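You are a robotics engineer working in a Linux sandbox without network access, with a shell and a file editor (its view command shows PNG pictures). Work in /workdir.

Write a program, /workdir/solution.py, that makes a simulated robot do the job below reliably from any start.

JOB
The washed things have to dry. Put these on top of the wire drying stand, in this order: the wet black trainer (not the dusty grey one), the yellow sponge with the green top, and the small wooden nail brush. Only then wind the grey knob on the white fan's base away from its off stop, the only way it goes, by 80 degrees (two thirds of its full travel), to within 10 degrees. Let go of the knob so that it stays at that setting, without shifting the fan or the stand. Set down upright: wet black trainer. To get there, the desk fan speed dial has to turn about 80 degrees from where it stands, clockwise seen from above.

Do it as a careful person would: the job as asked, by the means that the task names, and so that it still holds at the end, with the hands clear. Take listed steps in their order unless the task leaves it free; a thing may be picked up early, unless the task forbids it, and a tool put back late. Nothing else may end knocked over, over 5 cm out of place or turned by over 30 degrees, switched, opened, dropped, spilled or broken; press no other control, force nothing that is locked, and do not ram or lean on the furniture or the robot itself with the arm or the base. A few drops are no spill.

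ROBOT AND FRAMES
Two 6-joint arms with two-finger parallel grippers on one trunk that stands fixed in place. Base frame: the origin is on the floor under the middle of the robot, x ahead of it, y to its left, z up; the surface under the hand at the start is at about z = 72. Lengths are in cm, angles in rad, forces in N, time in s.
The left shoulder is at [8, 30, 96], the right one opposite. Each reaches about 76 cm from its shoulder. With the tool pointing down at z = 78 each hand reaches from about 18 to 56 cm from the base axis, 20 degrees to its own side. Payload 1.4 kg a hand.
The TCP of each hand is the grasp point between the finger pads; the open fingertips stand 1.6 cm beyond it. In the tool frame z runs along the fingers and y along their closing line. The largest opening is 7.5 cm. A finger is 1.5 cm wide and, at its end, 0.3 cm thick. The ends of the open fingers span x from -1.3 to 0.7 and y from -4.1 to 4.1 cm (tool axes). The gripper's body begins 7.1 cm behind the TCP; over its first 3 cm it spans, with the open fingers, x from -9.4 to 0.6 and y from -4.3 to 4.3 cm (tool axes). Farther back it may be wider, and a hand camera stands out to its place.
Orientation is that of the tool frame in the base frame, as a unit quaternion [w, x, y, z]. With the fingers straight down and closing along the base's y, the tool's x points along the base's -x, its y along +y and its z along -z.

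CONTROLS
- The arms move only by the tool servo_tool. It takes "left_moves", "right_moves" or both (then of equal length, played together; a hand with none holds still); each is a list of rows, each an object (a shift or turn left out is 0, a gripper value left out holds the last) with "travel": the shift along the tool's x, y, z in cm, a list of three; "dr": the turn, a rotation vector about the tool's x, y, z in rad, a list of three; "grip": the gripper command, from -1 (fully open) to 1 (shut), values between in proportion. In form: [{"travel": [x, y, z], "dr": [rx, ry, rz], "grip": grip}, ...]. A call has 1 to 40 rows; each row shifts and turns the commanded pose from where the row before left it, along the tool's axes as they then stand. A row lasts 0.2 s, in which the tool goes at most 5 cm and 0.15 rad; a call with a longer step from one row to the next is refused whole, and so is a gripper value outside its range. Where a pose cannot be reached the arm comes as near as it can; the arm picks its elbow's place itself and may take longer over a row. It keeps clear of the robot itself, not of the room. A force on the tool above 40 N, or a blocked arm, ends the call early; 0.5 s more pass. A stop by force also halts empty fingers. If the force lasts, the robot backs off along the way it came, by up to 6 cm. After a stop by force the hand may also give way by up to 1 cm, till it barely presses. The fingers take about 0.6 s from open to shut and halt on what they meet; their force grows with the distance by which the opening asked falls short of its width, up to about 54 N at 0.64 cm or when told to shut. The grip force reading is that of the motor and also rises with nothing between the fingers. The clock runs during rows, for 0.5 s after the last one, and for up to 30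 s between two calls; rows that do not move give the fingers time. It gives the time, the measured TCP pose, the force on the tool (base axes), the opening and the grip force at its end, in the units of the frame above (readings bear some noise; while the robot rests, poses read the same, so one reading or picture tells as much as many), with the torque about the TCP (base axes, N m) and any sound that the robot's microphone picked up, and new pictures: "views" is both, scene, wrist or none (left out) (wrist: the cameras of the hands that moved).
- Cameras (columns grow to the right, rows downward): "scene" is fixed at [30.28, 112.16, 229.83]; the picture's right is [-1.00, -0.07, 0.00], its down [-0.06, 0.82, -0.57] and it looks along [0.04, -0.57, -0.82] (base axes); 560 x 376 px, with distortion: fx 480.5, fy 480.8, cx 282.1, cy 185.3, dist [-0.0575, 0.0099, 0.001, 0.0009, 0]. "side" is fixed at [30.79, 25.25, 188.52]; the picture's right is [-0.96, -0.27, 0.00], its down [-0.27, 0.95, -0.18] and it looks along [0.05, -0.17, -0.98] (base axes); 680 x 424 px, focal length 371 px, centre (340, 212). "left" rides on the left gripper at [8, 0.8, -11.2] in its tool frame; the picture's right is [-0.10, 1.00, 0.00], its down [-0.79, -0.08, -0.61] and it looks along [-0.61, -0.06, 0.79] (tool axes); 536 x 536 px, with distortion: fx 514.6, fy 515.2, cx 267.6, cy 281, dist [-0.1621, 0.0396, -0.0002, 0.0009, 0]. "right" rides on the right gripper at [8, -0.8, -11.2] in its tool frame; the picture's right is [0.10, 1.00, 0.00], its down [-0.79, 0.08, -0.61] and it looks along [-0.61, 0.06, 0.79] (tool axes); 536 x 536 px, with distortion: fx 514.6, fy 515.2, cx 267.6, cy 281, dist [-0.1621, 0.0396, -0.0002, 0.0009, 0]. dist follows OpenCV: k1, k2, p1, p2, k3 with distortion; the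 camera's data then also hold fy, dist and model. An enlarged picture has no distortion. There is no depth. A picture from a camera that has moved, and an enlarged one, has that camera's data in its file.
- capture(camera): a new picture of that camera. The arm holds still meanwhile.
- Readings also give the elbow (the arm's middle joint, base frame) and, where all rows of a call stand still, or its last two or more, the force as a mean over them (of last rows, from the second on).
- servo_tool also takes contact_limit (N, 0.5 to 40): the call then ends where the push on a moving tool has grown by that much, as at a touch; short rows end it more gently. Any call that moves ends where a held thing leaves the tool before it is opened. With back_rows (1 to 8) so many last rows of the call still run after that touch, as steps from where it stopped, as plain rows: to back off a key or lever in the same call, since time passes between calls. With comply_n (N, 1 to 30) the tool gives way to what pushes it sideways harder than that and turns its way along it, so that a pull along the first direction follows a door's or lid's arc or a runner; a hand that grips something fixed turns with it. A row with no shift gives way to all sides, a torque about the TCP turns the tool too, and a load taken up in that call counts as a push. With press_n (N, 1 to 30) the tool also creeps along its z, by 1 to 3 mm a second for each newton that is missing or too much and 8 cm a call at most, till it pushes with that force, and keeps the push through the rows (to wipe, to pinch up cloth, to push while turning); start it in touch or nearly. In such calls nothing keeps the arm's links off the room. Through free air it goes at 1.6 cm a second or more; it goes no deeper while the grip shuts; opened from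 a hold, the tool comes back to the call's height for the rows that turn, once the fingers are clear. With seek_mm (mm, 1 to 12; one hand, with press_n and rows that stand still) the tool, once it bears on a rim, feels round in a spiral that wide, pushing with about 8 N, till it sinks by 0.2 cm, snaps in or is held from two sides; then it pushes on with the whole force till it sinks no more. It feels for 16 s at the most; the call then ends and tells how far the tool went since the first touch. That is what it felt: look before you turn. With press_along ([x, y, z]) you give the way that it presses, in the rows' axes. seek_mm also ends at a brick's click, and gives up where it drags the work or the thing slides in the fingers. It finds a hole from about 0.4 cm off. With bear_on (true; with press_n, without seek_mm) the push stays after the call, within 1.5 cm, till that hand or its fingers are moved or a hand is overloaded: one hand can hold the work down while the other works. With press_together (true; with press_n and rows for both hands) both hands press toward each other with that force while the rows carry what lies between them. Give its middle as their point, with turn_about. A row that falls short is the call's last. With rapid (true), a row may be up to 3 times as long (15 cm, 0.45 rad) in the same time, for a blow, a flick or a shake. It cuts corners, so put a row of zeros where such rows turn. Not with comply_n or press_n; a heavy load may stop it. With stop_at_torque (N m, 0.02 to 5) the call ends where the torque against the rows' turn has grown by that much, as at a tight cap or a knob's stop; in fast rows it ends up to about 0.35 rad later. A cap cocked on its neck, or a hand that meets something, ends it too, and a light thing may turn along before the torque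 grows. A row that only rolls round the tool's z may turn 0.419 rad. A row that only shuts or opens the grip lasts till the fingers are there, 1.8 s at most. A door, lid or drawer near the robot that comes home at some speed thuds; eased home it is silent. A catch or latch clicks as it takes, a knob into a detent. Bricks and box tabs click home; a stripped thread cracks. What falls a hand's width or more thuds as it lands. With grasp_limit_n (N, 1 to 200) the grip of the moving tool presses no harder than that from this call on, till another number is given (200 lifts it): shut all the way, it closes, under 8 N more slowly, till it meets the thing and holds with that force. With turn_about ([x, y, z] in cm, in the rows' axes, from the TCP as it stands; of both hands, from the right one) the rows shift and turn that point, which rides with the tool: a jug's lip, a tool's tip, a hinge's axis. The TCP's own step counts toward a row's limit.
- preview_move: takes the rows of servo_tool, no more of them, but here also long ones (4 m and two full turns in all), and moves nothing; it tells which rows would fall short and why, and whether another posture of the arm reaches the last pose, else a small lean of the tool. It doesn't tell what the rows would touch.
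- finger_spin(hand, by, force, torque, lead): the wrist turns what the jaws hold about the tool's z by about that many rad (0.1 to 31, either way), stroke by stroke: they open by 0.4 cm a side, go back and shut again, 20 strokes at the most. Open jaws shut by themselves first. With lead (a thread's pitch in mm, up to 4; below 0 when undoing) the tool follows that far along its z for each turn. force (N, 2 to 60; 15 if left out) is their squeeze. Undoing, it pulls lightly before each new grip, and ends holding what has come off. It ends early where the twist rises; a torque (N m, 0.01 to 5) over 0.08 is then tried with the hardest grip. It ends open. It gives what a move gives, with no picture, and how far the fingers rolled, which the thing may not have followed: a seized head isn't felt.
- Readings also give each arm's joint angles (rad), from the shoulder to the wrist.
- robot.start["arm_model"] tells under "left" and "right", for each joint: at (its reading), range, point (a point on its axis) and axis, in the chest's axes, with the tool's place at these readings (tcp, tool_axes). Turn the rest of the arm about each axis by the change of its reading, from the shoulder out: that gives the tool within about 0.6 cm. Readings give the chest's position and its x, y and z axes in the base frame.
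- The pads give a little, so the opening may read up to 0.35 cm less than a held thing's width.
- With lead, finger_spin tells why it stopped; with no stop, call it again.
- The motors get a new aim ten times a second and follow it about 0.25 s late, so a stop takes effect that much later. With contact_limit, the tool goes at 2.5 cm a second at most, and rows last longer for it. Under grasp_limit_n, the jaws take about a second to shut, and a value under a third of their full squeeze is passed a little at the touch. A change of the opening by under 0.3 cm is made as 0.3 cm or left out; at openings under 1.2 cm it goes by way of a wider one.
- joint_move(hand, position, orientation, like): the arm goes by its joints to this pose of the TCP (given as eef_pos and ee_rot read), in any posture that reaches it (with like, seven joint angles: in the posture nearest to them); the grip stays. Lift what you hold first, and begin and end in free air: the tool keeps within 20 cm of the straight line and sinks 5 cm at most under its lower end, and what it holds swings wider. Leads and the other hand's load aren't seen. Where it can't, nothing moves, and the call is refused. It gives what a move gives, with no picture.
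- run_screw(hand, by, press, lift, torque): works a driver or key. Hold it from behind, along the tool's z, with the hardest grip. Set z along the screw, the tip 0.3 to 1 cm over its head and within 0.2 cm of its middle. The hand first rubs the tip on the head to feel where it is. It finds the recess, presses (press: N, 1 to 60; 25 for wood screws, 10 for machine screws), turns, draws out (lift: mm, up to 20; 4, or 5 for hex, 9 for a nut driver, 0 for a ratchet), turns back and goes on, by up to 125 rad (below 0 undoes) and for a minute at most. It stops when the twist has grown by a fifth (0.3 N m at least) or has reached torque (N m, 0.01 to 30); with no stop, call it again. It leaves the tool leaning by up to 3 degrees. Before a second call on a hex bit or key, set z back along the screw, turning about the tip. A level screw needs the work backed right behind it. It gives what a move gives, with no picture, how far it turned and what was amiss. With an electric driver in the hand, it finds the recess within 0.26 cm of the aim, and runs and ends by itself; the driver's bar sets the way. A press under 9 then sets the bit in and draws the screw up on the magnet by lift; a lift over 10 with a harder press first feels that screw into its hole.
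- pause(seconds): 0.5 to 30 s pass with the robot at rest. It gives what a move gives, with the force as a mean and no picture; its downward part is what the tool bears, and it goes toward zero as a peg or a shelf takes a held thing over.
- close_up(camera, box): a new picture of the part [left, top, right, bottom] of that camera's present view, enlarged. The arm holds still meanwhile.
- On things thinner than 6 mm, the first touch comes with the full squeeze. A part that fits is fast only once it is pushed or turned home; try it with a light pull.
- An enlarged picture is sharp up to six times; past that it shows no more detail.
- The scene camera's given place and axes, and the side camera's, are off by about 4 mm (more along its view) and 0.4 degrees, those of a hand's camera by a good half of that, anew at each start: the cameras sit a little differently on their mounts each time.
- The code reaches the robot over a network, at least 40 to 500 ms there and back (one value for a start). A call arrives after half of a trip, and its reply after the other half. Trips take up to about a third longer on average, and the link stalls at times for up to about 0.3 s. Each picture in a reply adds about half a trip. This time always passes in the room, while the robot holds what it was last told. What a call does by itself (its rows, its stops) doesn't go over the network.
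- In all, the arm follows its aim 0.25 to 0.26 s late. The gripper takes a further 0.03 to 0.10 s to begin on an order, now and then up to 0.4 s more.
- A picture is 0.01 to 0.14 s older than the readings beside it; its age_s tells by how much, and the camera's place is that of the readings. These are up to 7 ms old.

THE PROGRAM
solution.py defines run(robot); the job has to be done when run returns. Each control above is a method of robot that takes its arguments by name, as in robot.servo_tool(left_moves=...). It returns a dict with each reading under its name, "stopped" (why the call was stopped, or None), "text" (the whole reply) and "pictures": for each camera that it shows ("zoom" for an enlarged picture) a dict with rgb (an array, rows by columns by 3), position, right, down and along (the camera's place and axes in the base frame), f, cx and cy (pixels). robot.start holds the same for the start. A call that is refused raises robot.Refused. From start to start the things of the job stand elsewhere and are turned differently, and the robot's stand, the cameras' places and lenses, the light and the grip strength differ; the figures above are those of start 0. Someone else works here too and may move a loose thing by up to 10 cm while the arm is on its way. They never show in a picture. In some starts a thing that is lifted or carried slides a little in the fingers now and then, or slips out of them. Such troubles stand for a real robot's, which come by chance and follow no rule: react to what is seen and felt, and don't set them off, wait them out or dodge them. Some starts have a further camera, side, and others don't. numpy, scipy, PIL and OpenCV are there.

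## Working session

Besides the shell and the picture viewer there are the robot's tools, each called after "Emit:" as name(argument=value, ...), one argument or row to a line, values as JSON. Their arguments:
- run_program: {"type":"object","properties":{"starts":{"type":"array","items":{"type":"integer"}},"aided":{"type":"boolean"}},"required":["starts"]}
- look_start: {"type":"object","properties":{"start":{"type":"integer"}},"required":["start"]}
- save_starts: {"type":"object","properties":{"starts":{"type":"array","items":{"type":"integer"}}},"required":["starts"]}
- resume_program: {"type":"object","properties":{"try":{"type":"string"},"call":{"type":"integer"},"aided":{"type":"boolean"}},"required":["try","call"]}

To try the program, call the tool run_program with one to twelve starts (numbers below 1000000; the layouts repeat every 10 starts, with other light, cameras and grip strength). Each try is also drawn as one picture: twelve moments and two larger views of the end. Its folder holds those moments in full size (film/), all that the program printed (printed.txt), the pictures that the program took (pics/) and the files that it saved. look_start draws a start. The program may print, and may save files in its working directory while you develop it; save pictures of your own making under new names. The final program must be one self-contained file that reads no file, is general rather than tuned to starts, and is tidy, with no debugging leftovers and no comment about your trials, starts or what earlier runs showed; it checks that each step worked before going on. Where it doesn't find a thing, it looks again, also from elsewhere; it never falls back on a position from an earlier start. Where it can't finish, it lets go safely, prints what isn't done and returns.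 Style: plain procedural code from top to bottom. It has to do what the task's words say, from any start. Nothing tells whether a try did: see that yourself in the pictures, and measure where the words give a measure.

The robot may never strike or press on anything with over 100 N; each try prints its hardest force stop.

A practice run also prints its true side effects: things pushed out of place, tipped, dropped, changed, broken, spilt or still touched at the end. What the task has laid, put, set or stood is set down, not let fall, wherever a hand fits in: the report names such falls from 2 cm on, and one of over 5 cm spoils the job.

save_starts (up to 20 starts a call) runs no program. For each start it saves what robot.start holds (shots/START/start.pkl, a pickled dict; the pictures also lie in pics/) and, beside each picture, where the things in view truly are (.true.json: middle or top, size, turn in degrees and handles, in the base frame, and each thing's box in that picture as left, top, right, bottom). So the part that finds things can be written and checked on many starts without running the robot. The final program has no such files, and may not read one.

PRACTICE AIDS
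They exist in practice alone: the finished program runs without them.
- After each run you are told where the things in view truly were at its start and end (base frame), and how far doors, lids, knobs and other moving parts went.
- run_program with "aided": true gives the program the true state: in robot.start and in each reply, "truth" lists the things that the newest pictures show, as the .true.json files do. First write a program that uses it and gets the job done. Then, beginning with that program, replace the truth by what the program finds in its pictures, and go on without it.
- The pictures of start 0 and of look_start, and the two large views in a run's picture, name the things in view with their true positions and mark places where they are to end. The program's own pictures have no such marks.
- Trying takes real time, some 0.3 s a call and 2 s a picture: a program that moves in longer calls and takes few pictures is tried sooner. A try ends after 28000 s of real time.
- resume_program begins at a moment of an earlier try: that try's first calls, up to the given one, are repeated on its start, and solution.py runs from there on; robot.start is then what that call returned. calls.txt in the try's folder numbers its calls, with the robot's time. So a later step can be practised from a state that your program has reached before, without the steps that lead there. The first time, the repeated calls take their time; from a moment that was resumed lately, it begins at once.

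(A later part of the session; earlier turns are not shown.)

```bash
cd /workdir; cat src/1_head.py src/2_shapes.py
```

```text
"""Put the wet trainer, the sponge and the nail brush on the drying stand, then set the fan's knob.

Lengths are in cm and angles in rad. Things are found by fitting simple solid models to the
pictures: roughly with the fixed cameras, then finely with the camera of the hand that is to
take them. A thing's "place" is a 4 x 4 matrix. A hand's pose is a "station": x, y, z, heading,
sideways roll and forward lean of the fingers.
"""
from itertools import product
from types import SimpleNamespace

import cv2
import numpy as np
from scipy.optimize import minimize
from scipy.spatial import ConvexHull
from scipy.spatial.transform import Rotation

DEG = np.pi / 180
UP = np.array([0.0, 0.0, 1.0])
TABLE_Z = 72.0
STAND_Z = TABLE_Z + 12.8
OPEN = 7.5
THINGS = ["trainer", "sponge", "brush"]
SHOULDERS = {"left": np.array([6.0, 30.0, 96.0]), "right": np.array([6.0, -30.0, 96.0])}
PARKED = {"left": np.array([21, 33, 100, 10 * DEG, 0, 15 * DEG]),
          "right": np.array([21, -33, 100, -10 * DEG, 0, 15 * DEG])}


class Unfinished(Exception):
    """The job cannot be carried on."""


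# ---------------------------------------------------------------- geometry

def unit(angle):
    return np.stack([np.cos(angle), np.sin(angle), 0 * angle], -1)


def wrap(angle, period=2 * np.pi):
    return (angle + period / 2) % period - period / 2


def dot(a, b):
    return (a * b).sum(-1)


def turn(vector):
    return cv2.Rodrigues(np.asarray(vector, float))[0]


def bearing(vector):
    return np.arctan2(vector[..., 1], vector[..., 0])


def place_at(position, axes):
    place = np.eye(4)
    place[:3, :3], place[:3, 3] = axes, position
    return place


def apply(place, points):
    return np.asarray(points) @ place[:3, :3].T + place[:3, 3]


def nudged(place, shift, spin, pivot):
    """The place turned by a rotation vector about the pivot, and shifted."""
    axes = turn(spin)
    return place_at(pivot + shift - axes @ pivot, axes) @ place


def tool_axes(stations):
    angles = np.asarray(stations)[..., 3:] * [1, 1, -1] + [0, 0, np.pi]
    return Rotation.from_euler("ZXY", angles).as_matrix()


def tool_place(station):
    return place_at(station[:3], tool_axes(station))


def station_of(place):
    heading, roll, pitch = Rotation.from_matrix(place[:3, :3]).as_euler("ZXY")
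    return np.array([*place[:3, 3], heading, roll, wrap(np.pi - pitch)])


def raised(stations, height):
    return stations + np.array([0, 0, height, 0, 0, 0])


def backed(grip, height):
    """Above a grip, and drawn back along the fingers so that their camera has it in view."""
    back = 1.6 * max(0, height - LOW) * np.tan(grip[5]) * unit(grip[3])
    return raised(grip, height) - [*back, 0, 0, 0]


def route(stations, step):
    """Stations along the straight legs between the given ones, about step cm apart."""
    path = [stations[0]]
    for a, b in zip(stations, stations[1:]):
        length = max(np.linalg.norm((b - a)[:3]), 25 * np.linalg.norm((b - a)[3:]), 0.01)
        path.extend(np.linspace(a, b, int(np.ceil(length / step)) + 1)[1:])


def climb(score, steps, trials):
    """Maximise score, starting from zero with these step sizes; return the argument and value."""
    ways = np.diag(np.array(steps, float))[np.flatnonzero(steps)]
    start = np.zeros(len(ways))
    best = minimize(lambda x: -score(x @ ways), start, method="Nelder-Mead",
                    options={"initial_simplex": np.vstack([start, np.eye(len(ways))]),
                             "maxfev": trials, "xatol": 0.02, "fatol": np.inf})
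    return best.x @ ways, -best.fun


# ---------------------------------------------------------------- models
# A model is a list of convex parts, each with a colour. Its origin is the middle of its foot.

def block(xs, ys, zs):
    return np.array(list(product(xs, ys, zs)), float)


def rounded(length, width, radius, zs):
    corners = block([radius - length / 2, length / 2 - radius],
                    [radius - width / 2, width / 2 - radius], zs)
    rim = radius * unit(np.arange(12) * 30 * DEG)
    points = (corners[:, None] + rim).reshape(-1, 3)
    return points[ConvexHull(points).vertices]


def lathe(centre, axis, *sections):
    """A solid of revolution about the x (0) or z (2) axis, from (offset, radius) sections."""
    circle = np.roll(unit(np.arange(16) * 22.5 * DEG), axis + 1, 1)
    return np.vstack([centre + np.eye(3)[axis] * at + radius * circle for at, radius in sections])


def trainer_model():
    # From heel to toe: x, the sole's two edges, the upper's height and its two edges.
    ribs = [(-11.4, -0.9, 0.5, 8.6, -0.3, 0.1), (-10.0, -2.9, 3.0, 8.5, -2.0, 1.6),
            (-7.0, -3.5, 3.5, 7.8, -2.7, 2.6), (-3.5, -3.4, 3.3, 8.0, -2.4, 2.0),
            (-0.5, -3.6, 3.2, 8.8, -2.3, 2.1), (3.0, -4.6, 4.4, 7.1, -1.7, 1.9),
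            (6.0, -4.5, 4.7, 5.5, -2.5, 3.1), (9.5, -3.5, 4.2, 5.2, -1.4, 2.5),
            (12.0, -1.9, 3.0, 3.9, -1.0, 2.4), (13.2, 0.2, 1.2, 3.0, -0.3, 0.8)]
    sole, upper = [], []
    for x, right, left, height, top_right, top_left in ribs:
        spring = np.interp(x, [6, 13], [0, 1.1])
        sole.append(block([x], [right, left], [spring, spring + 2]))
        upper.append(np.vstack([block([x], [right, left], [spring + 2]),
                                block([x], [top_right, top_left], [height])]))
    spans = [(0, 3), (2, 5), (4, 10)]
    opening = rounded(8.6, 4.4, 2.1, [7.9, 8.0]) + [-5.8, 0, 0]
    return ([("white", np.vstack(sole[a:b])) for a, b in spans]
            + [("charcoal", np.vstack(upper[a:b])) for a, b in spans] + [("black", opening)])


STAND_HALF = np.array([15.3, 12.8])
KNOB = np.array([-6.0, 0, 0])  # The fan faces along its own -x; the knob is at the front.
MODELS = {
    "trainer": trainer_model(),
    "sponge": [("yellow", rounded(9, 6, 0.6, [0, 2.4])), ("green", rounded(9, 6, 0.6, [2.4, 3.2]))],
    "brush": [("bristle", rounded(8.4, 2.8, 1.0, [0, 1.5])),
              ("wood", rounded(9.5, 3.6, 1.3, [1.5, 3.3]))],
    "stand": [("wires", block([-15.3, 15.3], [-12.8, 12.8], [12.6]))]
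    + [("rod", block([x - 0.25, x + 0.25], [-12.8, 12.8], [12.4, 12.8])) for x in (-15, 15)]
    + [("rod", block([-15.3, 15.3], [y - 0.25, y + 0.25], [12.4, 12.8])) for y in (-12.5, 12.5)],
    "fan": [("casing", lathe([0, 0, 26.5], 0, (2, 5.5), (8, 5.3), (11.5, 4))),
            ("cage", lathe([0, 0, 26.5], 0, (-7.5, 5), (-6, 11), (-3.15, 13.4), (1.5, 8))),
            ("blades", lathe([0, 0, 26.5], 0, (-4.2, 10.5), (-2, 10.5))),
            ("white", lathe([0, 0, 0], 2, (0, 10.2), (1.1, 10.2), (3.6, 3))),
            ("white", lathe(KNOB, 2, (1, 3.3), (3.6, 3.3))),
            ("white", lathe([0.5, 0, 0], 2, (3, 1.7), (13, 1.7))),
            ("spot", lathe(KNOB, 2, (3.6, 1.6), (5.05, 1.5)))],
    "knob": [("grey", lathe([0, 0, 0], 2, (3.6, 1.58), (4.88, 1.45), (5.03, 1.31))),
             ("grey", np.vstack([block([-1.4, 1.4], [-0.39, 0.39], [5.0, 5.97]),
                                 block([-1.34, 1.34], [-0.33, 0.33], [6.03])])),
             ("pointer", block([0.57, 1.41], [-0.1, 0.1], [6.17, 6.24]))],
}
MODELS["foot"] = MODELS["fan"][3:]
MODELS["collar"] = [(colour, part * [1, 1, 1.15]) for colour, part in MODELS["trainer"]
                    if part[:, 0].max() < 0]
CORNERS = {name: np.vstack([part for _, part in model]) for name, model in MODELS.items()}
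TRUNK = block([-9, 15.5], [-42, 42], [83, 89.3])


def middle_of(name, place):
    return apply(place, (CORNERS[name].min(0) + CORNERS[name].max(0)) / 2)


def shifted_by(name, old, new):
    return np.linalg.norm(apply(new, CORNERS[name]) - apply(old, CORNERS[name]), axis=1).max()


def resting(name, point, heading, roll):
    """The place of a thing that lies on this point, rolled about its long axis."""
    axes = turn(UP * heading) @ turn([roll, 0, 0])
    if not roll:
        return place_at(point, axes)
    corners = CORNERS[name] @ axes.T
    middle = middle_of(name, place_at(0, axes))
    return place_at(point - np.array([*middle[:2], corners[:, 2].min()]), axes)


def stand_margin(world, point):
    """How far inside the edge of the stand's top this point lies, seen from above."""
    return (STAND_HALF - abs(apply(np.linalg.inv(world.places["stand"]), point)[..., :2])).min(-1)


def hand_balls(opening):
    """Balls (x, y, z, radius in tool axes) that stand in for the hand; the first six are tips."""
    finger = [(-0.3, 0.2, 1.1, 0.5), (-0.3, 0.5, -1.0, 0.8), (-2.2, 0.5, -1.3, 0.8),
              (-0.6, 0.9, -3.6, 1.2), (-4.6, 0.9, -3.6, 1.2), (-0.8, 1.2, -6.0, 1.5),
              (-8.0, 1.2, -6.2, 1.5)]
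    balls = [(x, side * (opening / 2 + y), z, r) for x, y, z, r in finger for side in (1, -1)]
    balls += [(x, y, -8.8, 2.0) for x in (-7.6, -4.4, -1.2) for y in (-3.2, 0, 3.2)]
    balls += [(-4.4, 0, -12.5, 3.4), (-4.4, 0, -17, 3.8), (1.5, 0, -14.5, 1.0),
              (4.8, 0, -12.9, 1.0), (8, 0, -11.2, 1.7)]
    return np.array(balls)


def hand_parts(opening):
    """Convex parts of the hand, in tool axes, that its own camera sees."""
    parts = [block([-9.4, 0.6], [-4.6, 4.6], [-9.5, -6.2])]
    for side in (1, -1):
        inner = side * opening / 2
        parts.append(np.vstack([block([-1.0, 0.4], [inner, inner + side * 0.3], [1.6]),
                                block([-9.4, 0.6], [inner, inner + side * 2.4], [-5.3, -7.1])]))
    return parts


def arm_posture(hand, stations):
    """Balls for the arm's links at these stations, and the reach (cm) that it has to spare."""
    upper, fore = 26.39, 25.23
    axes = tool_axes(stations)
    wrist = stations[:, :3] - axes @ [4.44, 0, 16.61]
    swing = bearing(wrist - SHOULDERS[hand])
    out, across = unit(swing), unit(swing + np.pi / 2)
    pitch = np.arctan2(dot(axes[..., 2], out), axes[:, 2, 2]) % (2 * np.pi)
    link = np.sin(pitch)[:, None] * out + np.cos(pitch)[:, None] * UP
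    back = np.cross(across, link)
    roll = np.arctan2(dot(axes[..., 0], np.cross(axes[..., 2], back)), dot(axes[..., 0], back))
    shoulder, joint = SHOULDERS[hand] + 2 * out, wrist - 7.41 * link
    ahead, above = dot(joint - shoulder, out), (joint - shoulder)[:, 2]
    span = np.hypot(ahead, above)
    bend = np.arccos(np.clip((span ** 2 - upper ** 2 - fore ** 2) / (2 * upper * fore), -1, 1))
    lift = np.arctan2(ahead, above) - np.arctan2(fore * np.sin(bend), upper + fore * np.cos(bend))
    elbow = shoulder + upper * (np.sin(lift)[:, None] * out + np.cos(lift)[:, None] * UP)
    leeway = np.min([1.536 - abs(pitch - lift - bend - 0.241), 2.06 - abs(roll), 2.81 - bend,
                     1.536 + lift, 1.4 - abs(np.arcsin(dot(axes[..., 2], across)))], 0)
    links = [wrist - 6.5 * back, wrist, *np.linspace(joint, elbow, 6),
             *np.linspace(elbow, shoulder, 6)[1:], shoulder - 4 * UP]
    return np.stack(links, 1), np.minimum(upper + fore - span, 15 * leeway)
```

```bash
cd /workdir; cat src/4_plan.py src/5_motion.py
```

```text
# ---------------------------------------------------------------- planning

HOVER, LOW = 8.5, 5.2  # Heights over a grip: where the hand arrives, and where it goes straight down.
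# Hand poses before the knob: distance back from it, height over the table, lean in degrees.
KNOB_GRIP = (0.8, 4.9, 65)
KNOB_ENTRY = (3.6, 5.6, 63)
KNOB_NEAR = (5.0, 8.5, 45)
KNOB_FAR = (10.0, 12.5, 20)
# In tool axes: a hand's camera, and the direction in which the fingers hide least from it.
HAND_CAMERA = np.array([8.0, 0, -11.2])
CLEAR_SIGHT = np.array([-0.47, 0, 0.88])


def outermost(name):
    """A few points of the model that span nearly all of it."""
    reaches = CORNERS[name] / np.ptp(CORNERS[name], axis=0) @ block(*[(-1, 0, 1)] * 3).T
    return CORNERS[name][np.unique(reaches.argmax(0))]


def solids_of(name, place):
    if name == "stand":
        return [apply(place, block([-15.3, 15.3], [-12.8, 12.8], [0, 12.8]))]
    if name == "fan":
        return [apply(place, part) for _, part in MODELS[name]]
    return [apply(place, outermost(name) * [1, 1, 1.2 if name == "trainer" else 1])]


def gap_meter(solids):
    """A function that gives the distance from points to the nearest of these convex solids."""
    faces = [np.unique(ConvexHull(solid).equations.round(3), axis=0) for solid in solids]

    def gap(points):
        columns = points.reshape(-1, 3).T
        gaps = [(planes[:, :3] @ columns + planes[:, 3:]).max(0) for planes in faces]
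        return np.min(gaps, 0).reshape(points.shape[:-1])
    return gap


def obstacles(world, without=()):
    return gap_meter([TRUNK] + [solid for name, place in world.places.items()
                                if name not in without for solid in solids_of(name, place)])


def ball_gaps(gap, stations, balls):
    """Gap of each of the hand's balls at each station, to the obstacles and to the table."""
    points = stations[:, None, :3] + balls[:, :3] @ tool_axes(stations).transpose(0, 2, 1)
    return gap(points) - balls[:, 3], points[..., 2] - TABLE_Z - balls[:, 3]


def arm_gaps(gap, hand, stations):
    links, spare = arm_posture(hand, stations)
    return gap(links[:, :5]) - 4.0, spare


def room(gap, hand, stations, balls):
    """The least gap between the obstacles and the hand or arm, over all these stations."""
    return min(ball_gaps(gap, stations, balls)[0].min(), arm_gaps(gap, hand, stations)[0].min())


def load_balls(grip):
    """The held thing, in tool axes, as balls of no size."""
    return np.pad(apply(grip.in_hand, outermost(grip.name)), [(0, 0), (0, 1)])


def plan_path(world, hand, goal, balls, without=()):
    """Stations from where the hand is to the goal, by way of two points that keep it clear."""
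    start, gap = station(world, hand), obstacles(world, without)

    def shortfalls(path):
        to_things, to_table = ball_gaps(gap, path, balls)
        to_arm, spare = arm_gaps(gap, hand, path)
        gaps = np.hstack([np.minimum(to_things, to_table + 1), to_arm, 2 + spare[:, None]])
        wanted = np.minimum(3.5, np.linspace(gaps[0], gaps[-1], len(path)).clip(0.5) + 1)
        return (wanted - gaps).clip(0), gaps[1:-1].min()

    def path_by(vias):
        legs = [start, *vias, goal]
        return np.vstack([np.linspace(a, b, 9)[:-1] for a, b in zip(legs, legs[1:])] + [goal])

    def merit(vias):
        path = path_by(vias)
        length = np.linalg.norm(np.diff(path, axis=0) * [1, 1, 1, 15, 40, 25], axis=1).sum()
        return -(shortfalls(path)[0].max(1) ** 2).sum() - 0.05 * length

    top = max(start[2], goal[2])
    tries = [np.array([raised(a, top + rise - a[2]) for a in np.linspace(start, goal, 11)[picks]])
             for rise in (0, 5, 10, 16) for picks in ([0, 10], [3, 7], [0, 5], [5, 10])]
    vias = max(tries, key=merit)
    leaning = 0 if world.held else 0.2
    change, _ = climb(lambda x: merit(vias + x.reshape(2, 6)), [4, 4, 4, 0.3, 0, leaning] * 2, 300)
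    vias = vias + change.reshape(2, 6)
    if shortfalls(route([start, *vias, goal], 1.0))[1] < -0.5:
        return None
    return [*vias, goal]


def grips(name, place):
    """Ways to take the thing as it lies, with the fingers' opening and the width they will hold."""
    axes, corners = place[:3, :3], apply(place, CORNERS[name])
    if name == "trainer":
        # One finger goes inside the collar. Both are rolled to match its wall, which leans inward.
        holds = [(apply(place, [-5.7, 2.5 * side, 5.8]), axes[:, 1] * side, 0.9) for side in (1, -1)]
        styles = [(lean, twist, 0.06 * (34 - lean), 8)
                  for lean in (12, 22, 28, 34, 40) for twist in (0, -10, 10, -20, 20)]
    else:
        middle = middle_of(name, place)
        middle[2] = max(corners[:, 2].min() + 2.3, corners[:, 2].max() - 1.5)
        holds = [(middle, axis, width) for axis, width in zip(axes.T, np.ptp(CORNERS[name], axis=0))
                 if abs(axis[2]) < 0.7 and width < OPEN - 1]
        styles = product((0, 10, 20, 28, 35, 42), (0, -15, 15), (0, 2), [0])
    for (point, outward, width), way, (lean, twist, back, roll) in product(holds, (1, -1), styles):
        heading = wrap(bearing(outward * way) - np.pi / 2)
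        point = point - back * unit(heading)
        opening = min(OPEN, width + (3.5 if name == "trainer" else 2.6))
        if not twist or opening < OPEN:
            # Closing fingers that are twisted against the thing turn it into line with them.
            aligned = np.array([*point, heading, way * roll * DEG, lean * DEG])
            yield SimpleNamespace(
                name=name, station=aligned + [0, 0, 0, twist * DEG, 0, 0], opening=opening,
                width=width, in_hand=np.linalg.inv(tool_place(aligned)) @ place,
                merit=-abs(lean - 24) / 15 - abs(twist) / 10 - back / 5)


def clear_grips(world, name, without=()):
    """The grips that a hand can reach and has room for, best first; of like ones only the best."""
    gap, best = obstacles(world, (name, *without)), {}
    for hand in SHOULDERS:
        for grip in grips(name, world.places[name]):
            descent = np.array([backed(grip.station, height) for height in (0, LOW, HOVER)])
            spare = arm_posture(hand, descent)[1].min()
            clear = room(gap, hand, descent, hand_balls(grip.opening)) if spare > 0.5 else -1
            grip.hand = hand
            grip.merit += 0.5 * min(spare, 3) + min(clear, 3) + 2 * min(clear - 1.5, 0)
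            kind = (hand, *grip.in_hand.round(1).ravel())
            if clear > 0 and (kind not in best or grip.merit > best[kind].merit):
                best[kind] = grip
    return sorted(best.values(), key=lambda grip: -grip.merit)[:16]


def spots_for(world, grips):
    """Ways to set a thing on the stand from these grips: the best for each place and direction."""
    name, stand = grips[0].name, world.places["stand"]
    grid = apply(stand, block(np.arange(-13.5, 14, 1.5), np.arange(-12, 13, 1.5), [0]))
    least, ample = (-2, 1.0) if name == "trainer" else (0, 2.5)
    knob_hand = np.vstack([apply(tool_place(at), hand_balls(OPEN)[:, :3])
                           for at in knob_stations(world.places["fan"])])
    found = []
    for grip in grips:
        headings = bearing(stand[:3, 3] - SHOULDERS[grip.hand]) + np.arange(-80, 81, 10) * DEG
        spots = np.array([[*point, heading, *grip.station[4:]] for point in grid for heading in headings])
        points = load_balls(grip)[:, :3] @ tool_axes(spots).transpose(0, 2, 1)
        spots[:, 2] = STAND_Z - points[..., 2].min(1)
        points += spots[:, None, :3]
        inside, middles = stand_margin(world, points).min(1), points.mean(1)
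        spare = np.minimum(*(arm_posture(grip.hand, raised(spots, up))[1] for up in (0, LOW)))
        wires_crossed = np.ptp(points @ stand[:3, 0], axis=1) / 1.5
        to_knob_hand = np.linalg.norm(middles[:, None] - knob_hand, axis=-1).min(1)
        merits = (grip.merit + 2 * np.minimum(inside, ample) + np.minimum(spare, 2)
                  + np.minimum(wires_crossed, 4) + np.minimum(to_knob_hand - 11, 0))
        for i in np.flatnonzero((inside > least) & (stand_margin(world, middles) > (5 if name == "trainer" else 2.5)) & (spare > 0.7)):
            cell = (*(middles[i, :2] // 2.8), spots[i, 3] // (30 * DEG))
            found.append((merits[i], cell, grip, spots[i]))

    gap, best = obstacles(world, (name, "stand")), {}
    for merit, cell, grip, spot in sorted(found, key=lambda entry: -entry[0]):
        if cell not in best:
            balls = np.vstack([hand_balls(release_opening(grip)), load_balls(grip)])
            way_out = np.array([spot, backed(spot, LOW), backed(spot, HOVER)])
            clear = room(gap, grip.hand, way_out, balls)
            best[cell] = clear > 0.7 and SimpleNamespace(
                grip=grip, station=spot, place=tool_place(spot) @ grip.in_hand,
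                merit=merit + crowding(clear),
                balls=np.vstack([np.column_stack([apply(tool_place(at), balls[:, :3]), balls[:, 3]])
                                 for at in (spot, way_out[2], grip.station)]))
    return list(filter(None, best.values()))


def release_opening(grip):
    return min(grip.opening, grip.width + (3.5 if grip.name == "trainer" else 1.5))


def crowding(gap):
    return np.minimum(gap - 3, 0) - 20 * (gap < 0.7)


def plan_spot(world, grips):
    """Choose a grip and a spot on the stand that also leave room for the things still to come."""
    first = THINGS.index(grips[0].name)
    choices = [spots_for(world, grips)]
    if not choices[0]:
        return None
    for later in range(first + 1, len(THINGS)):
        grips = clear_grips(world, THINGS[later], without=THINGS[first:later])
        choices.append(grips and spots_for(world, grips))
    choices = list(filter(None, choices))

    def conflicts(earlier, later):
        gap = gap_meter(solids_of(earlier[0].grip.name, np.eye(4)))
        balls = np.array([spot.balls for spot in later], np.float32)
        return np.array([crowding((gap(apply(np.linalg.inv(spot.place), balls[..., :3]))
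                                   - balls[..., 3]).min(1)) for spot in earlier])

    merits = [np.array([spot.merit for spot in spots]) for spots in choices]
    if len(choices) == 2:
        merits[0] += (conflicts(*choices) + merits[1]).max(1)
    if len(choices) == 3:
        rest = conflicts(*choices[1:]) + merits[1][:, None] + merits[2]
        merits[0] += [(rest + second[:, None] + third).max() for second, third in
                      zip(conflicts(choices[0], choices[1]), conflicts(choices[0], choices[2]))]
    return choices[0][merits[0].argmax()]


def plan_outlook(world, point):
    """A hand and a station from which its camera has this point well in view."""
    gap, best, best_merit = obstacles(world), None, -np.inf
    for hand, lean, distance, swing in product(SHOULDERS, (-15, 0, 15, 30), (44, 38, 32), (0, -30, 30)):
        at = np.array([0, 0, 0, bearing(point - SHOULDERS[hand]) + swing * DEG, 0, lean * DEG])
        at[:3] = point - apply(tool_place(at), HAND_CAMERA + distance * CLEAR_SIGHT)
        merit = distance / 4 - lean / 15 - abs(swing) / 30
        if (merit > best_merit and at[0] < 42 and at[2] > STAND_Z + 6
                and arm_posture(hand, at[None])[1] > 1 and room(gap, hand, at[None], hand_balls(OPEN)) > 3):
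            best, best_merit = (hand, at), merit
    return best


def knob_station(fan, back, height, lean, swing=0.0):
    """The hand before the knob, pointing at it from a heading swung off the fan's axis (degrees)."""
    spot = KNOB - back * unit(swing * DEG) + height * UP
    return station_of(fan @ tool_place(np.array([*spot, swing * DEG, 0, lean * DEG])))


def knob_stations(fan):
    return [knob_station(fan, *KNOB_GRIP, swing) for swing in (-12, 12)] + [
        knob_station(fan, *KNOB_NEAR), knob_station(fan, *KNOB_FAR)]


# ---------------------------------------------------------------- moving and looking

FAIR, GOOD = 0.35, 0.5  # Qualities of a fit: enough to go by, and enough to stop searching.


def call(world, control, **arguments):
    reply = getattr(world.robot, control)(**arguments)
    if "time_s" in reply:
        world.readings = reply
    return reply


def station(world, hand):
    w, x, y, z = world.readings[hand + "_ee_rot"]
    axes = Rotation.from_quat([x, y, z, w]).as_matrix()
    return station_of(place_at(world.readings[hand + "_eef_pos"], axes))


def follow(world, hand, stations, step, **options):
    """Give the hand the steps between these stations; return why it was stopped, if it was."""
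    path = route(stations, step)
    axes = tool_axes(path)
    rows = [{"travel": (shift @ a).tolist(), "dr": Rotation.from_matrix(a.T @ b).as_rotvec().tolist()}
            for shift, a, b in zip(np.diff(path[:, :3], axis=0), axes, axes[1:])]
    for first in range(0, len(rows), 40):
        reply = call(world, "servo_tool", **{hand + "_moves": rows[first:first + 40]}, **options)
        if reply["stopped"]:
            return reply["stopped"]
    return None


def move(world, hand, goals, step=3.0, **options):
    return follow(world, hand, [station(world, hand), *goals], step, **options)


def reach(world, hand, goals, step=3.0, slack=0.3, **options):
    """Move, then take up what the soft joints have left undone."""
    stopped = move(world, hand, goals, step, **options)
    for _ in range(2):
        error = goals[-1] - station(world, hand)
        if stopped or max(np.linalg.norm(error[:3]), 12 * np.linalg.norm(error[3:])) < slack:
            break
        stopped = move(world, hand, goals[-1:], 1.0, **options)
    return stopped


def set_fingers(world, hand, opening, **options):
    """Open or shut the fingers; return the opening that they come to."""
    row = {"grip": float(np.clip(1 - 2 * opening / OPEN, -1, 1))}
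    return call(world, "servo_tool", **{hand + "_moves": [row]}, **options)[hand + "_grip_width"]


def press_down(world, hand, seconds):
    """Let the hand sink till it, or what it holds, bears lightly on something."""
    down = (-UP @ tool_axes(station(world, hand))).tolist()
    rows = [{"travel": [0, 0, 0]}] * round(5 * seconds)
    return call(world, "servo_tool", **{hand + "_moves": rows}, press_n=3, press_along=down)["stopped"]


def travel(world, hand, goal, slack=0.25, without=()):
    """Go to a station along a clear path; return whether the hand got there."""
    balls = hand_balls(world.readings[hand + "_grip_width"])
    if world.held:
        balls = np.vstack([balls, load_balls(world.held)])
    path = plan_path(world, hand, goal, balls, without)
    if path is None or reach(world, hand, path, 2.0 if world.held else 3.0, slack):
        return False
    return np.linalg.norm((station(world, hand) - goal)[:3]) < 1.5 + slack


def park(world, but=None):
    for hand, goal in PARKED.items():
        if hand != but and np.linalg.norm((station(world, hand) - goal)[:3]) > 4:
            travel(world, hand, goal, slack=3)


def snap(world, camera, centre=None, radius=None):
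    """A picture from this camera, enlarged around a ball if one is given; None if out of view."""
    if centre is None:
        return call(world, "capture", camera=camera)["pictures"][camera]
    whole = snap(world, camera) if camera in SHOULDERS else world.robot.start["pictures"][camera]
    pixels = project(whole, centre + radius * np.vstack([np.eye(3), -np.eye(3)]))
    size = whole["rgb"].shape[1::-1]
    low, high = np.clip([pixels.min(0), pixels.max(0)], 0, size).astype(int)
    if (high - low).min() < 16:
        return None
    box = [*low.tolist(), *high.tolist()]
    return call(world, "close_up", camera=camera, box=box)["pictures"]["zoom"]


def fixed_pictures(world, *ball):
    return [snap(world, camera, *ball) for camera in world.robot.start["pictures"]
            if camera not in SHOULDERS]


def outlooks(world, near, fixed):
    """Pictures from the fixed cameras, then from the hands all over the table, nearest first."""
    park(world)
    if fixed:
        yield fixed_pictures(world)
    points = sorted(block([31, 50], [-32, -11, 11, 33], [TABLE_Z]),
                    key=lambda point: np.linalg.norm(point - near))
    for point in [near, *points]:
        hand, at = plan_outlook(world, point) or (None, None)
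        if hand:
            park(world, but=hand)
            set_fingers(world, hand, OPEN)
            if travel(world, hand, at, slack=3):
                yield [snap(world, hand)]


def find(world, names, fixed=True):
    """Locate these things anew, looking from one place after another till each is seen well."""
    known = [middle_of(name, world.places[name]) for name in names if name in world.places]
    qualities = dict.fromkeys(names, FAIR)
    for pictures in outlooks(world, known[0] if known else np.array([35, -15, TABLE_Z]), fixed):
        for name in names:
            if qualities[name] < GOOD:
                place, quality = search(world, pictures, name)
                if quality > qualities[name]:
                    world.places[name], qualities[name] = place, quality
        if min(qualities.values()) >= GOOD:
            break
    park(world)
    for name in names:
        if qualities[name] == FAIR:
            raise Unfinished(f"the {name} was not found")


def look_again(world, name, hand=None):
    """Fit a thing near its last place, with a hand's camera or else with the fixed ones.

    If it is seen, note its place and return how far off it was; if not, return infinity.
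    """
    old = world.places[name]
    if not hand:
        pictures = fixed_pictures(world, middle_of(name, old), VIEW_RADII[name])
        place, quality = fit_near(world, name, old, pictures, (1.5, 1.5, 0, 0, 0, 0.15))
    elif name == "trainer":
        # From so close only the collar shows, and it doesn't tell where it lies lengthwise.
        place, quality = fit_near(world, "collar", old, [snap(world, hand)], (0, 0.8, 0.6, 0, 0, 0))
        quality += 0.1
    else:
        place, quality = fit_near(world, name, old, [snap(world, hand)], (1, 1, 0.6, 0, 0, 0.1))
    if quality < FAIR:
        return np.inf
    world.places[name] = place
    return shifted_by(name, old, place)
```

```bash
cd /workdir; cat src/6_job.py
```

```text
# ---------------------------------------------------------------- the three things

SQUEEZE = {"trainer": 200, "sponge": 8, "brush": 25}


def withdraw(world, hand):
    at = station(world, hand)
    move(world, hand, [backed(at, LOW), backed(at, HOVER)], 1.2)


def still_held(world):
    """Whether the thing is still between the fingers; if it is gone, note where it was lost."""
    held = world.held
    if world.readings[held.hand + "_grip_width"] > 0.4 * held.width:
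        return True
    world.places[held.name] = tool_place(station(world, held.hand)) @ held.in_hand
    world.places[held.name][2, 3] = TABLE_Z
    world.held = None
    return False


def come_down(world, grip):
    """Bring the open fingers round the thing, looking on the way; return the station reached."""
    name, hand, target = grip.name, grip.hand, grip.station
    on_thing = np.linalg.inv(world.places[name]) @ tool_place(target)
    set_fingers(world, hand, OPEN)
    if not travel(world, hand, backed(target, HOVER), slack=0.8):
        return None
    for height in (HOVER, LOW):
        if height == LOW:
            world.handled.add(name)
            move(world, hand, [raised(target, LOW + 0.8)], 1.0)
            move(world, hand, [raised(target, LOW)], 1.0)
        if look_again(world, name, hand) > (2.3 if name == "trainer" else 3.5):
            return None
        target = station_of(world.places[name] @ on_thing)
        target[2] = np.clip(target[2], grip.station[2] - 0.6, grip.station[2] + 0.9)
    set_fingers(world, hand, grip.opening)
    # Each short step down takes up the sideways lag that the joints' friction left in the last.
    for height in (4.4, 3.7, 3.1, 1.6, 0.3, 0):
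        move(world, hand, [raised(target, height)], 0.8, contact_limit=14)
        if np.linalg.norm((station(world, hand) - raised(target, height))[:3]) > 1.5:
            return None
    # The fingers hide the trainer's collar now; the width that they close to tells instead.
    return target if name == "trainer" or look_again(world, name, hand) < 2.5 else None


def pick_up(world, grip):
    """Take the thing and lift it a little; return whether it is held."""
    name, hand = grip.name, grip.hand
    target = come_down(world, grip)
    if target is not None:
        width = set_fingers(world, hand, 0, grasp_limit_n=min(20, SQUEEZE[name]))
        if SQUEEZE[name] > 20:
            width = set_fingers(world, hand, 0, grasp_limit_n=SQUEEZE[name])
        if 0.55 * grip.width < width < grip.width + 0.9:
            grip.width, world.held = width, grip
            del world.places[name]
            reach(world, hand, [raised(target, 4)], 1.0, slack=1.0)
            if still_held(world):
                return True
        set_fingers(world, hand, grip.opening)
    withdraw(world, hand)
    return False


def let_go(world):
    held = world.held
    world.places[held.name] = tool_place(station(world, held.hand)) @ held.in_hand
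    set_fingers(world, held.hand, release_opening(held))
    world.held = None
    withdraw(world, held.hand)


def stand_has_moved(world):
    before = world.places["stand"]
    if look_again(world, "stand") == np.inf:
        place, quality = search(world, fixed_pictures(world), "stand")
        if quality > GOOD:
            world.places["stand"] = place
    return shifted_by("stand", before, world.places["stand"]) > 2


def set_on_stand(world, spot):
    """Carry the held thing over its spot and set it down by feel; return whether that was done."""
    held = world.held
    for _ in range(4):
        arrived = travel(world, held.hand, raised(spot.station, 4.5), slack=0.8)
        if not still_held(world):
            return False
        if not stand_has_moved(world) and arrived:
            press_down(world, held.hand, 4.4)
            if not still_held(world):
                return False
            if -2.5 < station(world, held.hand)[2] - spot.station[2] < 3.8:
                let_go(world)
                world.places[held.name] = spot.place
                return True
            move(world, held.hand, [raised(spot.station, 6)], 1.0)
        spot = plan_spot(world, [held])
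        if not spot:
            break
    raise Unfinished(f"no clear spot on the stand was reached with the {held.name}")


def is_on_stand(world, name):
    place = world.places[name]
    middle = middle_of(name, place)
    return (middle[2] > STAND_Z and stand_margin(world, middle) > 2
            and (name != "trainer" or place[2, 2] > 0.9))


def put_on_stand(world, name):
    """Go on till the thing has been set down on the stand and is seen to lie there."""
    misses = 0
    for _ in range(8):
        grips = clear_grips(world, name)
        spot = grips and plan_spot(world, grips)
        if not spot:
            raise Unfinished(f"the {name} cannot be reached")
        if pick_up(world, spot.grip) and set_on_stand(world, spot):
            park(world)
            if look_again(world, name) > 5:
                find(world, [name])
            if is_on_stand(world, name):
                return
        else:
            misses += 1
            find(world, [name], fixed=misses % 3 != 0)
    raise Unfinished(f"the {name} did not stay in the hand or on the stand")


# ---------------------------------------------------------------- the knob

def look_at_fan(world, outlook):
    """Go to an outlook before the knob and fit the fan's foot; return how far off it was."""
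    fan = world.places["fan"]
    if not travel(world, "right", knob_station(fan, *outlook), slack=0.6):
        raise Unfinished("the knob cannot be reached")
    place, quality = fit_near(world, "foot", fan, [snap(world, "right")], (1, 1, 1.5, 0.04, 0.04, 0.1))
    if quality < (FAIR if outlook == KNOB_NEAR else GOOD):
        return np.inf
    world.places["fan"] = place
    return np.linalg.norm(apply(place, KNOB) - apply(fan, KNOB))


def read_knob(world, expected):
    """The knob's angle in degrees, clockwise from pointing at the fan's stem."""
    for _ in range(4):
        moved = look_at_fan(world, KNOB_FAR)
        if moved == np.inf:
            find(world, ["fan"])
        if moved > 2.5:
            continue
        fan = world.places["fan"]
        guesses = [fan @ place_at(KNOB, turn(-UP * (expected + off) * DEG)) for off in (0, -25, 25, -50)]
        centre = middle_of("knob", guesses[0])
        view = make_view(world, snap(world, "right", centre, 4), centre, VIEW_RADII["knob"], 400)
        knob, quality = fit(world, [view], "knob", guesses, (0.3, 0.3, 0.6, 0, 0, 0.2))
        if quality > GOOD:
            return -bearing((np.linalg.inv(fan) @ knob)[:3, 0]) / DEG
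    raise Unfinished("the knob's setting cannot be seen")


def wind_knob(world, by):
    """Turn the knob clockwise by about so many degrees.

    The fan's cage hangs over the knob, so the hand comes in low and turns it in short strokes.
    """
    hand, opening = "right", 5.4
    look_at_fan(world, KNOB_NEAR)
    fan, gap = world.places["fan"], obstacles(world, without=("fan",))

    def clearance(swing):
        stations = np.array([knob_station(fan, *pose, swing) for pose in (KNOB_GRIP, KNOB_ENTRY)])
        return min(2.0, room(gap, hand, stations, hand_balls(opening))) - abs(swing) / 30

    middle = max((0, 4, -4), key=lambda swing: min(clearance(swing - 10), clearance(swing + 10)))
    entry = max((middle, middle + 8, middle - 8), key=clearance)
    strokes = int(np.ceil(abs(by) / 21))
    swings = middle + np.linspace(0.5, -0.5, 5) * by / strokes
    stroke = [knob_station(fan, *KNOB_GRIP, swing) for swing in swings]
    way_in = [knob_station(fan, *KNOB_ENTRY, entry), knob_station(fan, *KNOB_GRIP, entry)]
    set_fingers(world, hand, opening)
    stopped = (reach(world, hand, way_in[:1], 1.5)
               or reach(world, hand, [way_in[1], stroke[0]], 0.7))
    for left in reversed(range(strokes)):
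        if stopped or not 2.5 < set_fingers(world, hand, 0, grasp_limit_n=7) < 3.7:
            break
        stopped = follow(world, hand, stroke, 0.7)
        set_fingers(world, hand, opening)
        if left and not stopped:
            stopped = follow(world, hand, stroke[::-1], 1.0)
            if np.linalg.norm((station(world, hand) - stroke[0])[:3]) > 0.5:
                stopped = move(world, hand, stroke[:1], 0.7)
    set_fingers(world, hand, opening)
    move(world, hand, [*way_in[::-1], knob_station(fan, *KNOB_NEAR)], 1.2)
    set_fingers(world, hand, OPEN)


def set_knob(world, by):
    set_fingers(world, "right", OPEN)
    angle = read_knob(world, 0)
    goal = angle + by
    for _ in range(5):
        wind_knob(world, goal - angle)
        angle = read_knob(world, goal)
        if abs(goal - angle) < 3.5:
            return
    raise Unfinished(f"the knob stands {abs(goal - angle):.0f} degrees off its setting")


# ---------------------------------------------------------------- the job

def run(robot):
    world = SimpleNamespace(robot=robot, readings=robot.start, places={}, held=None, handled=set())
    to_do = [f"{name} on the stand" for name in THINGS] + ["knob set"]
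    try:
        for hand in PARKED:
            move(world, hand, [raised(station(world, hand), 7), PARKED[hand]])
        find(world, ["fan", "stand", *THINGS])
        for name in THINGS:
            put_on_stand(world, name)
            to_do.pop(0)
        set_knob(world, 80)
        print("Done: trainer, sponge and brush are on the stand, and the knob is set.")
    except (Unfinished, robot.Refused) as reason:
        print(f"Not done: {', '.join(to_do)} ({reason}).")
    if world.held:
        for _ in range(3):
            press_down(world, world.held.hand, 6)
        let_go(world)
    park(world)
```

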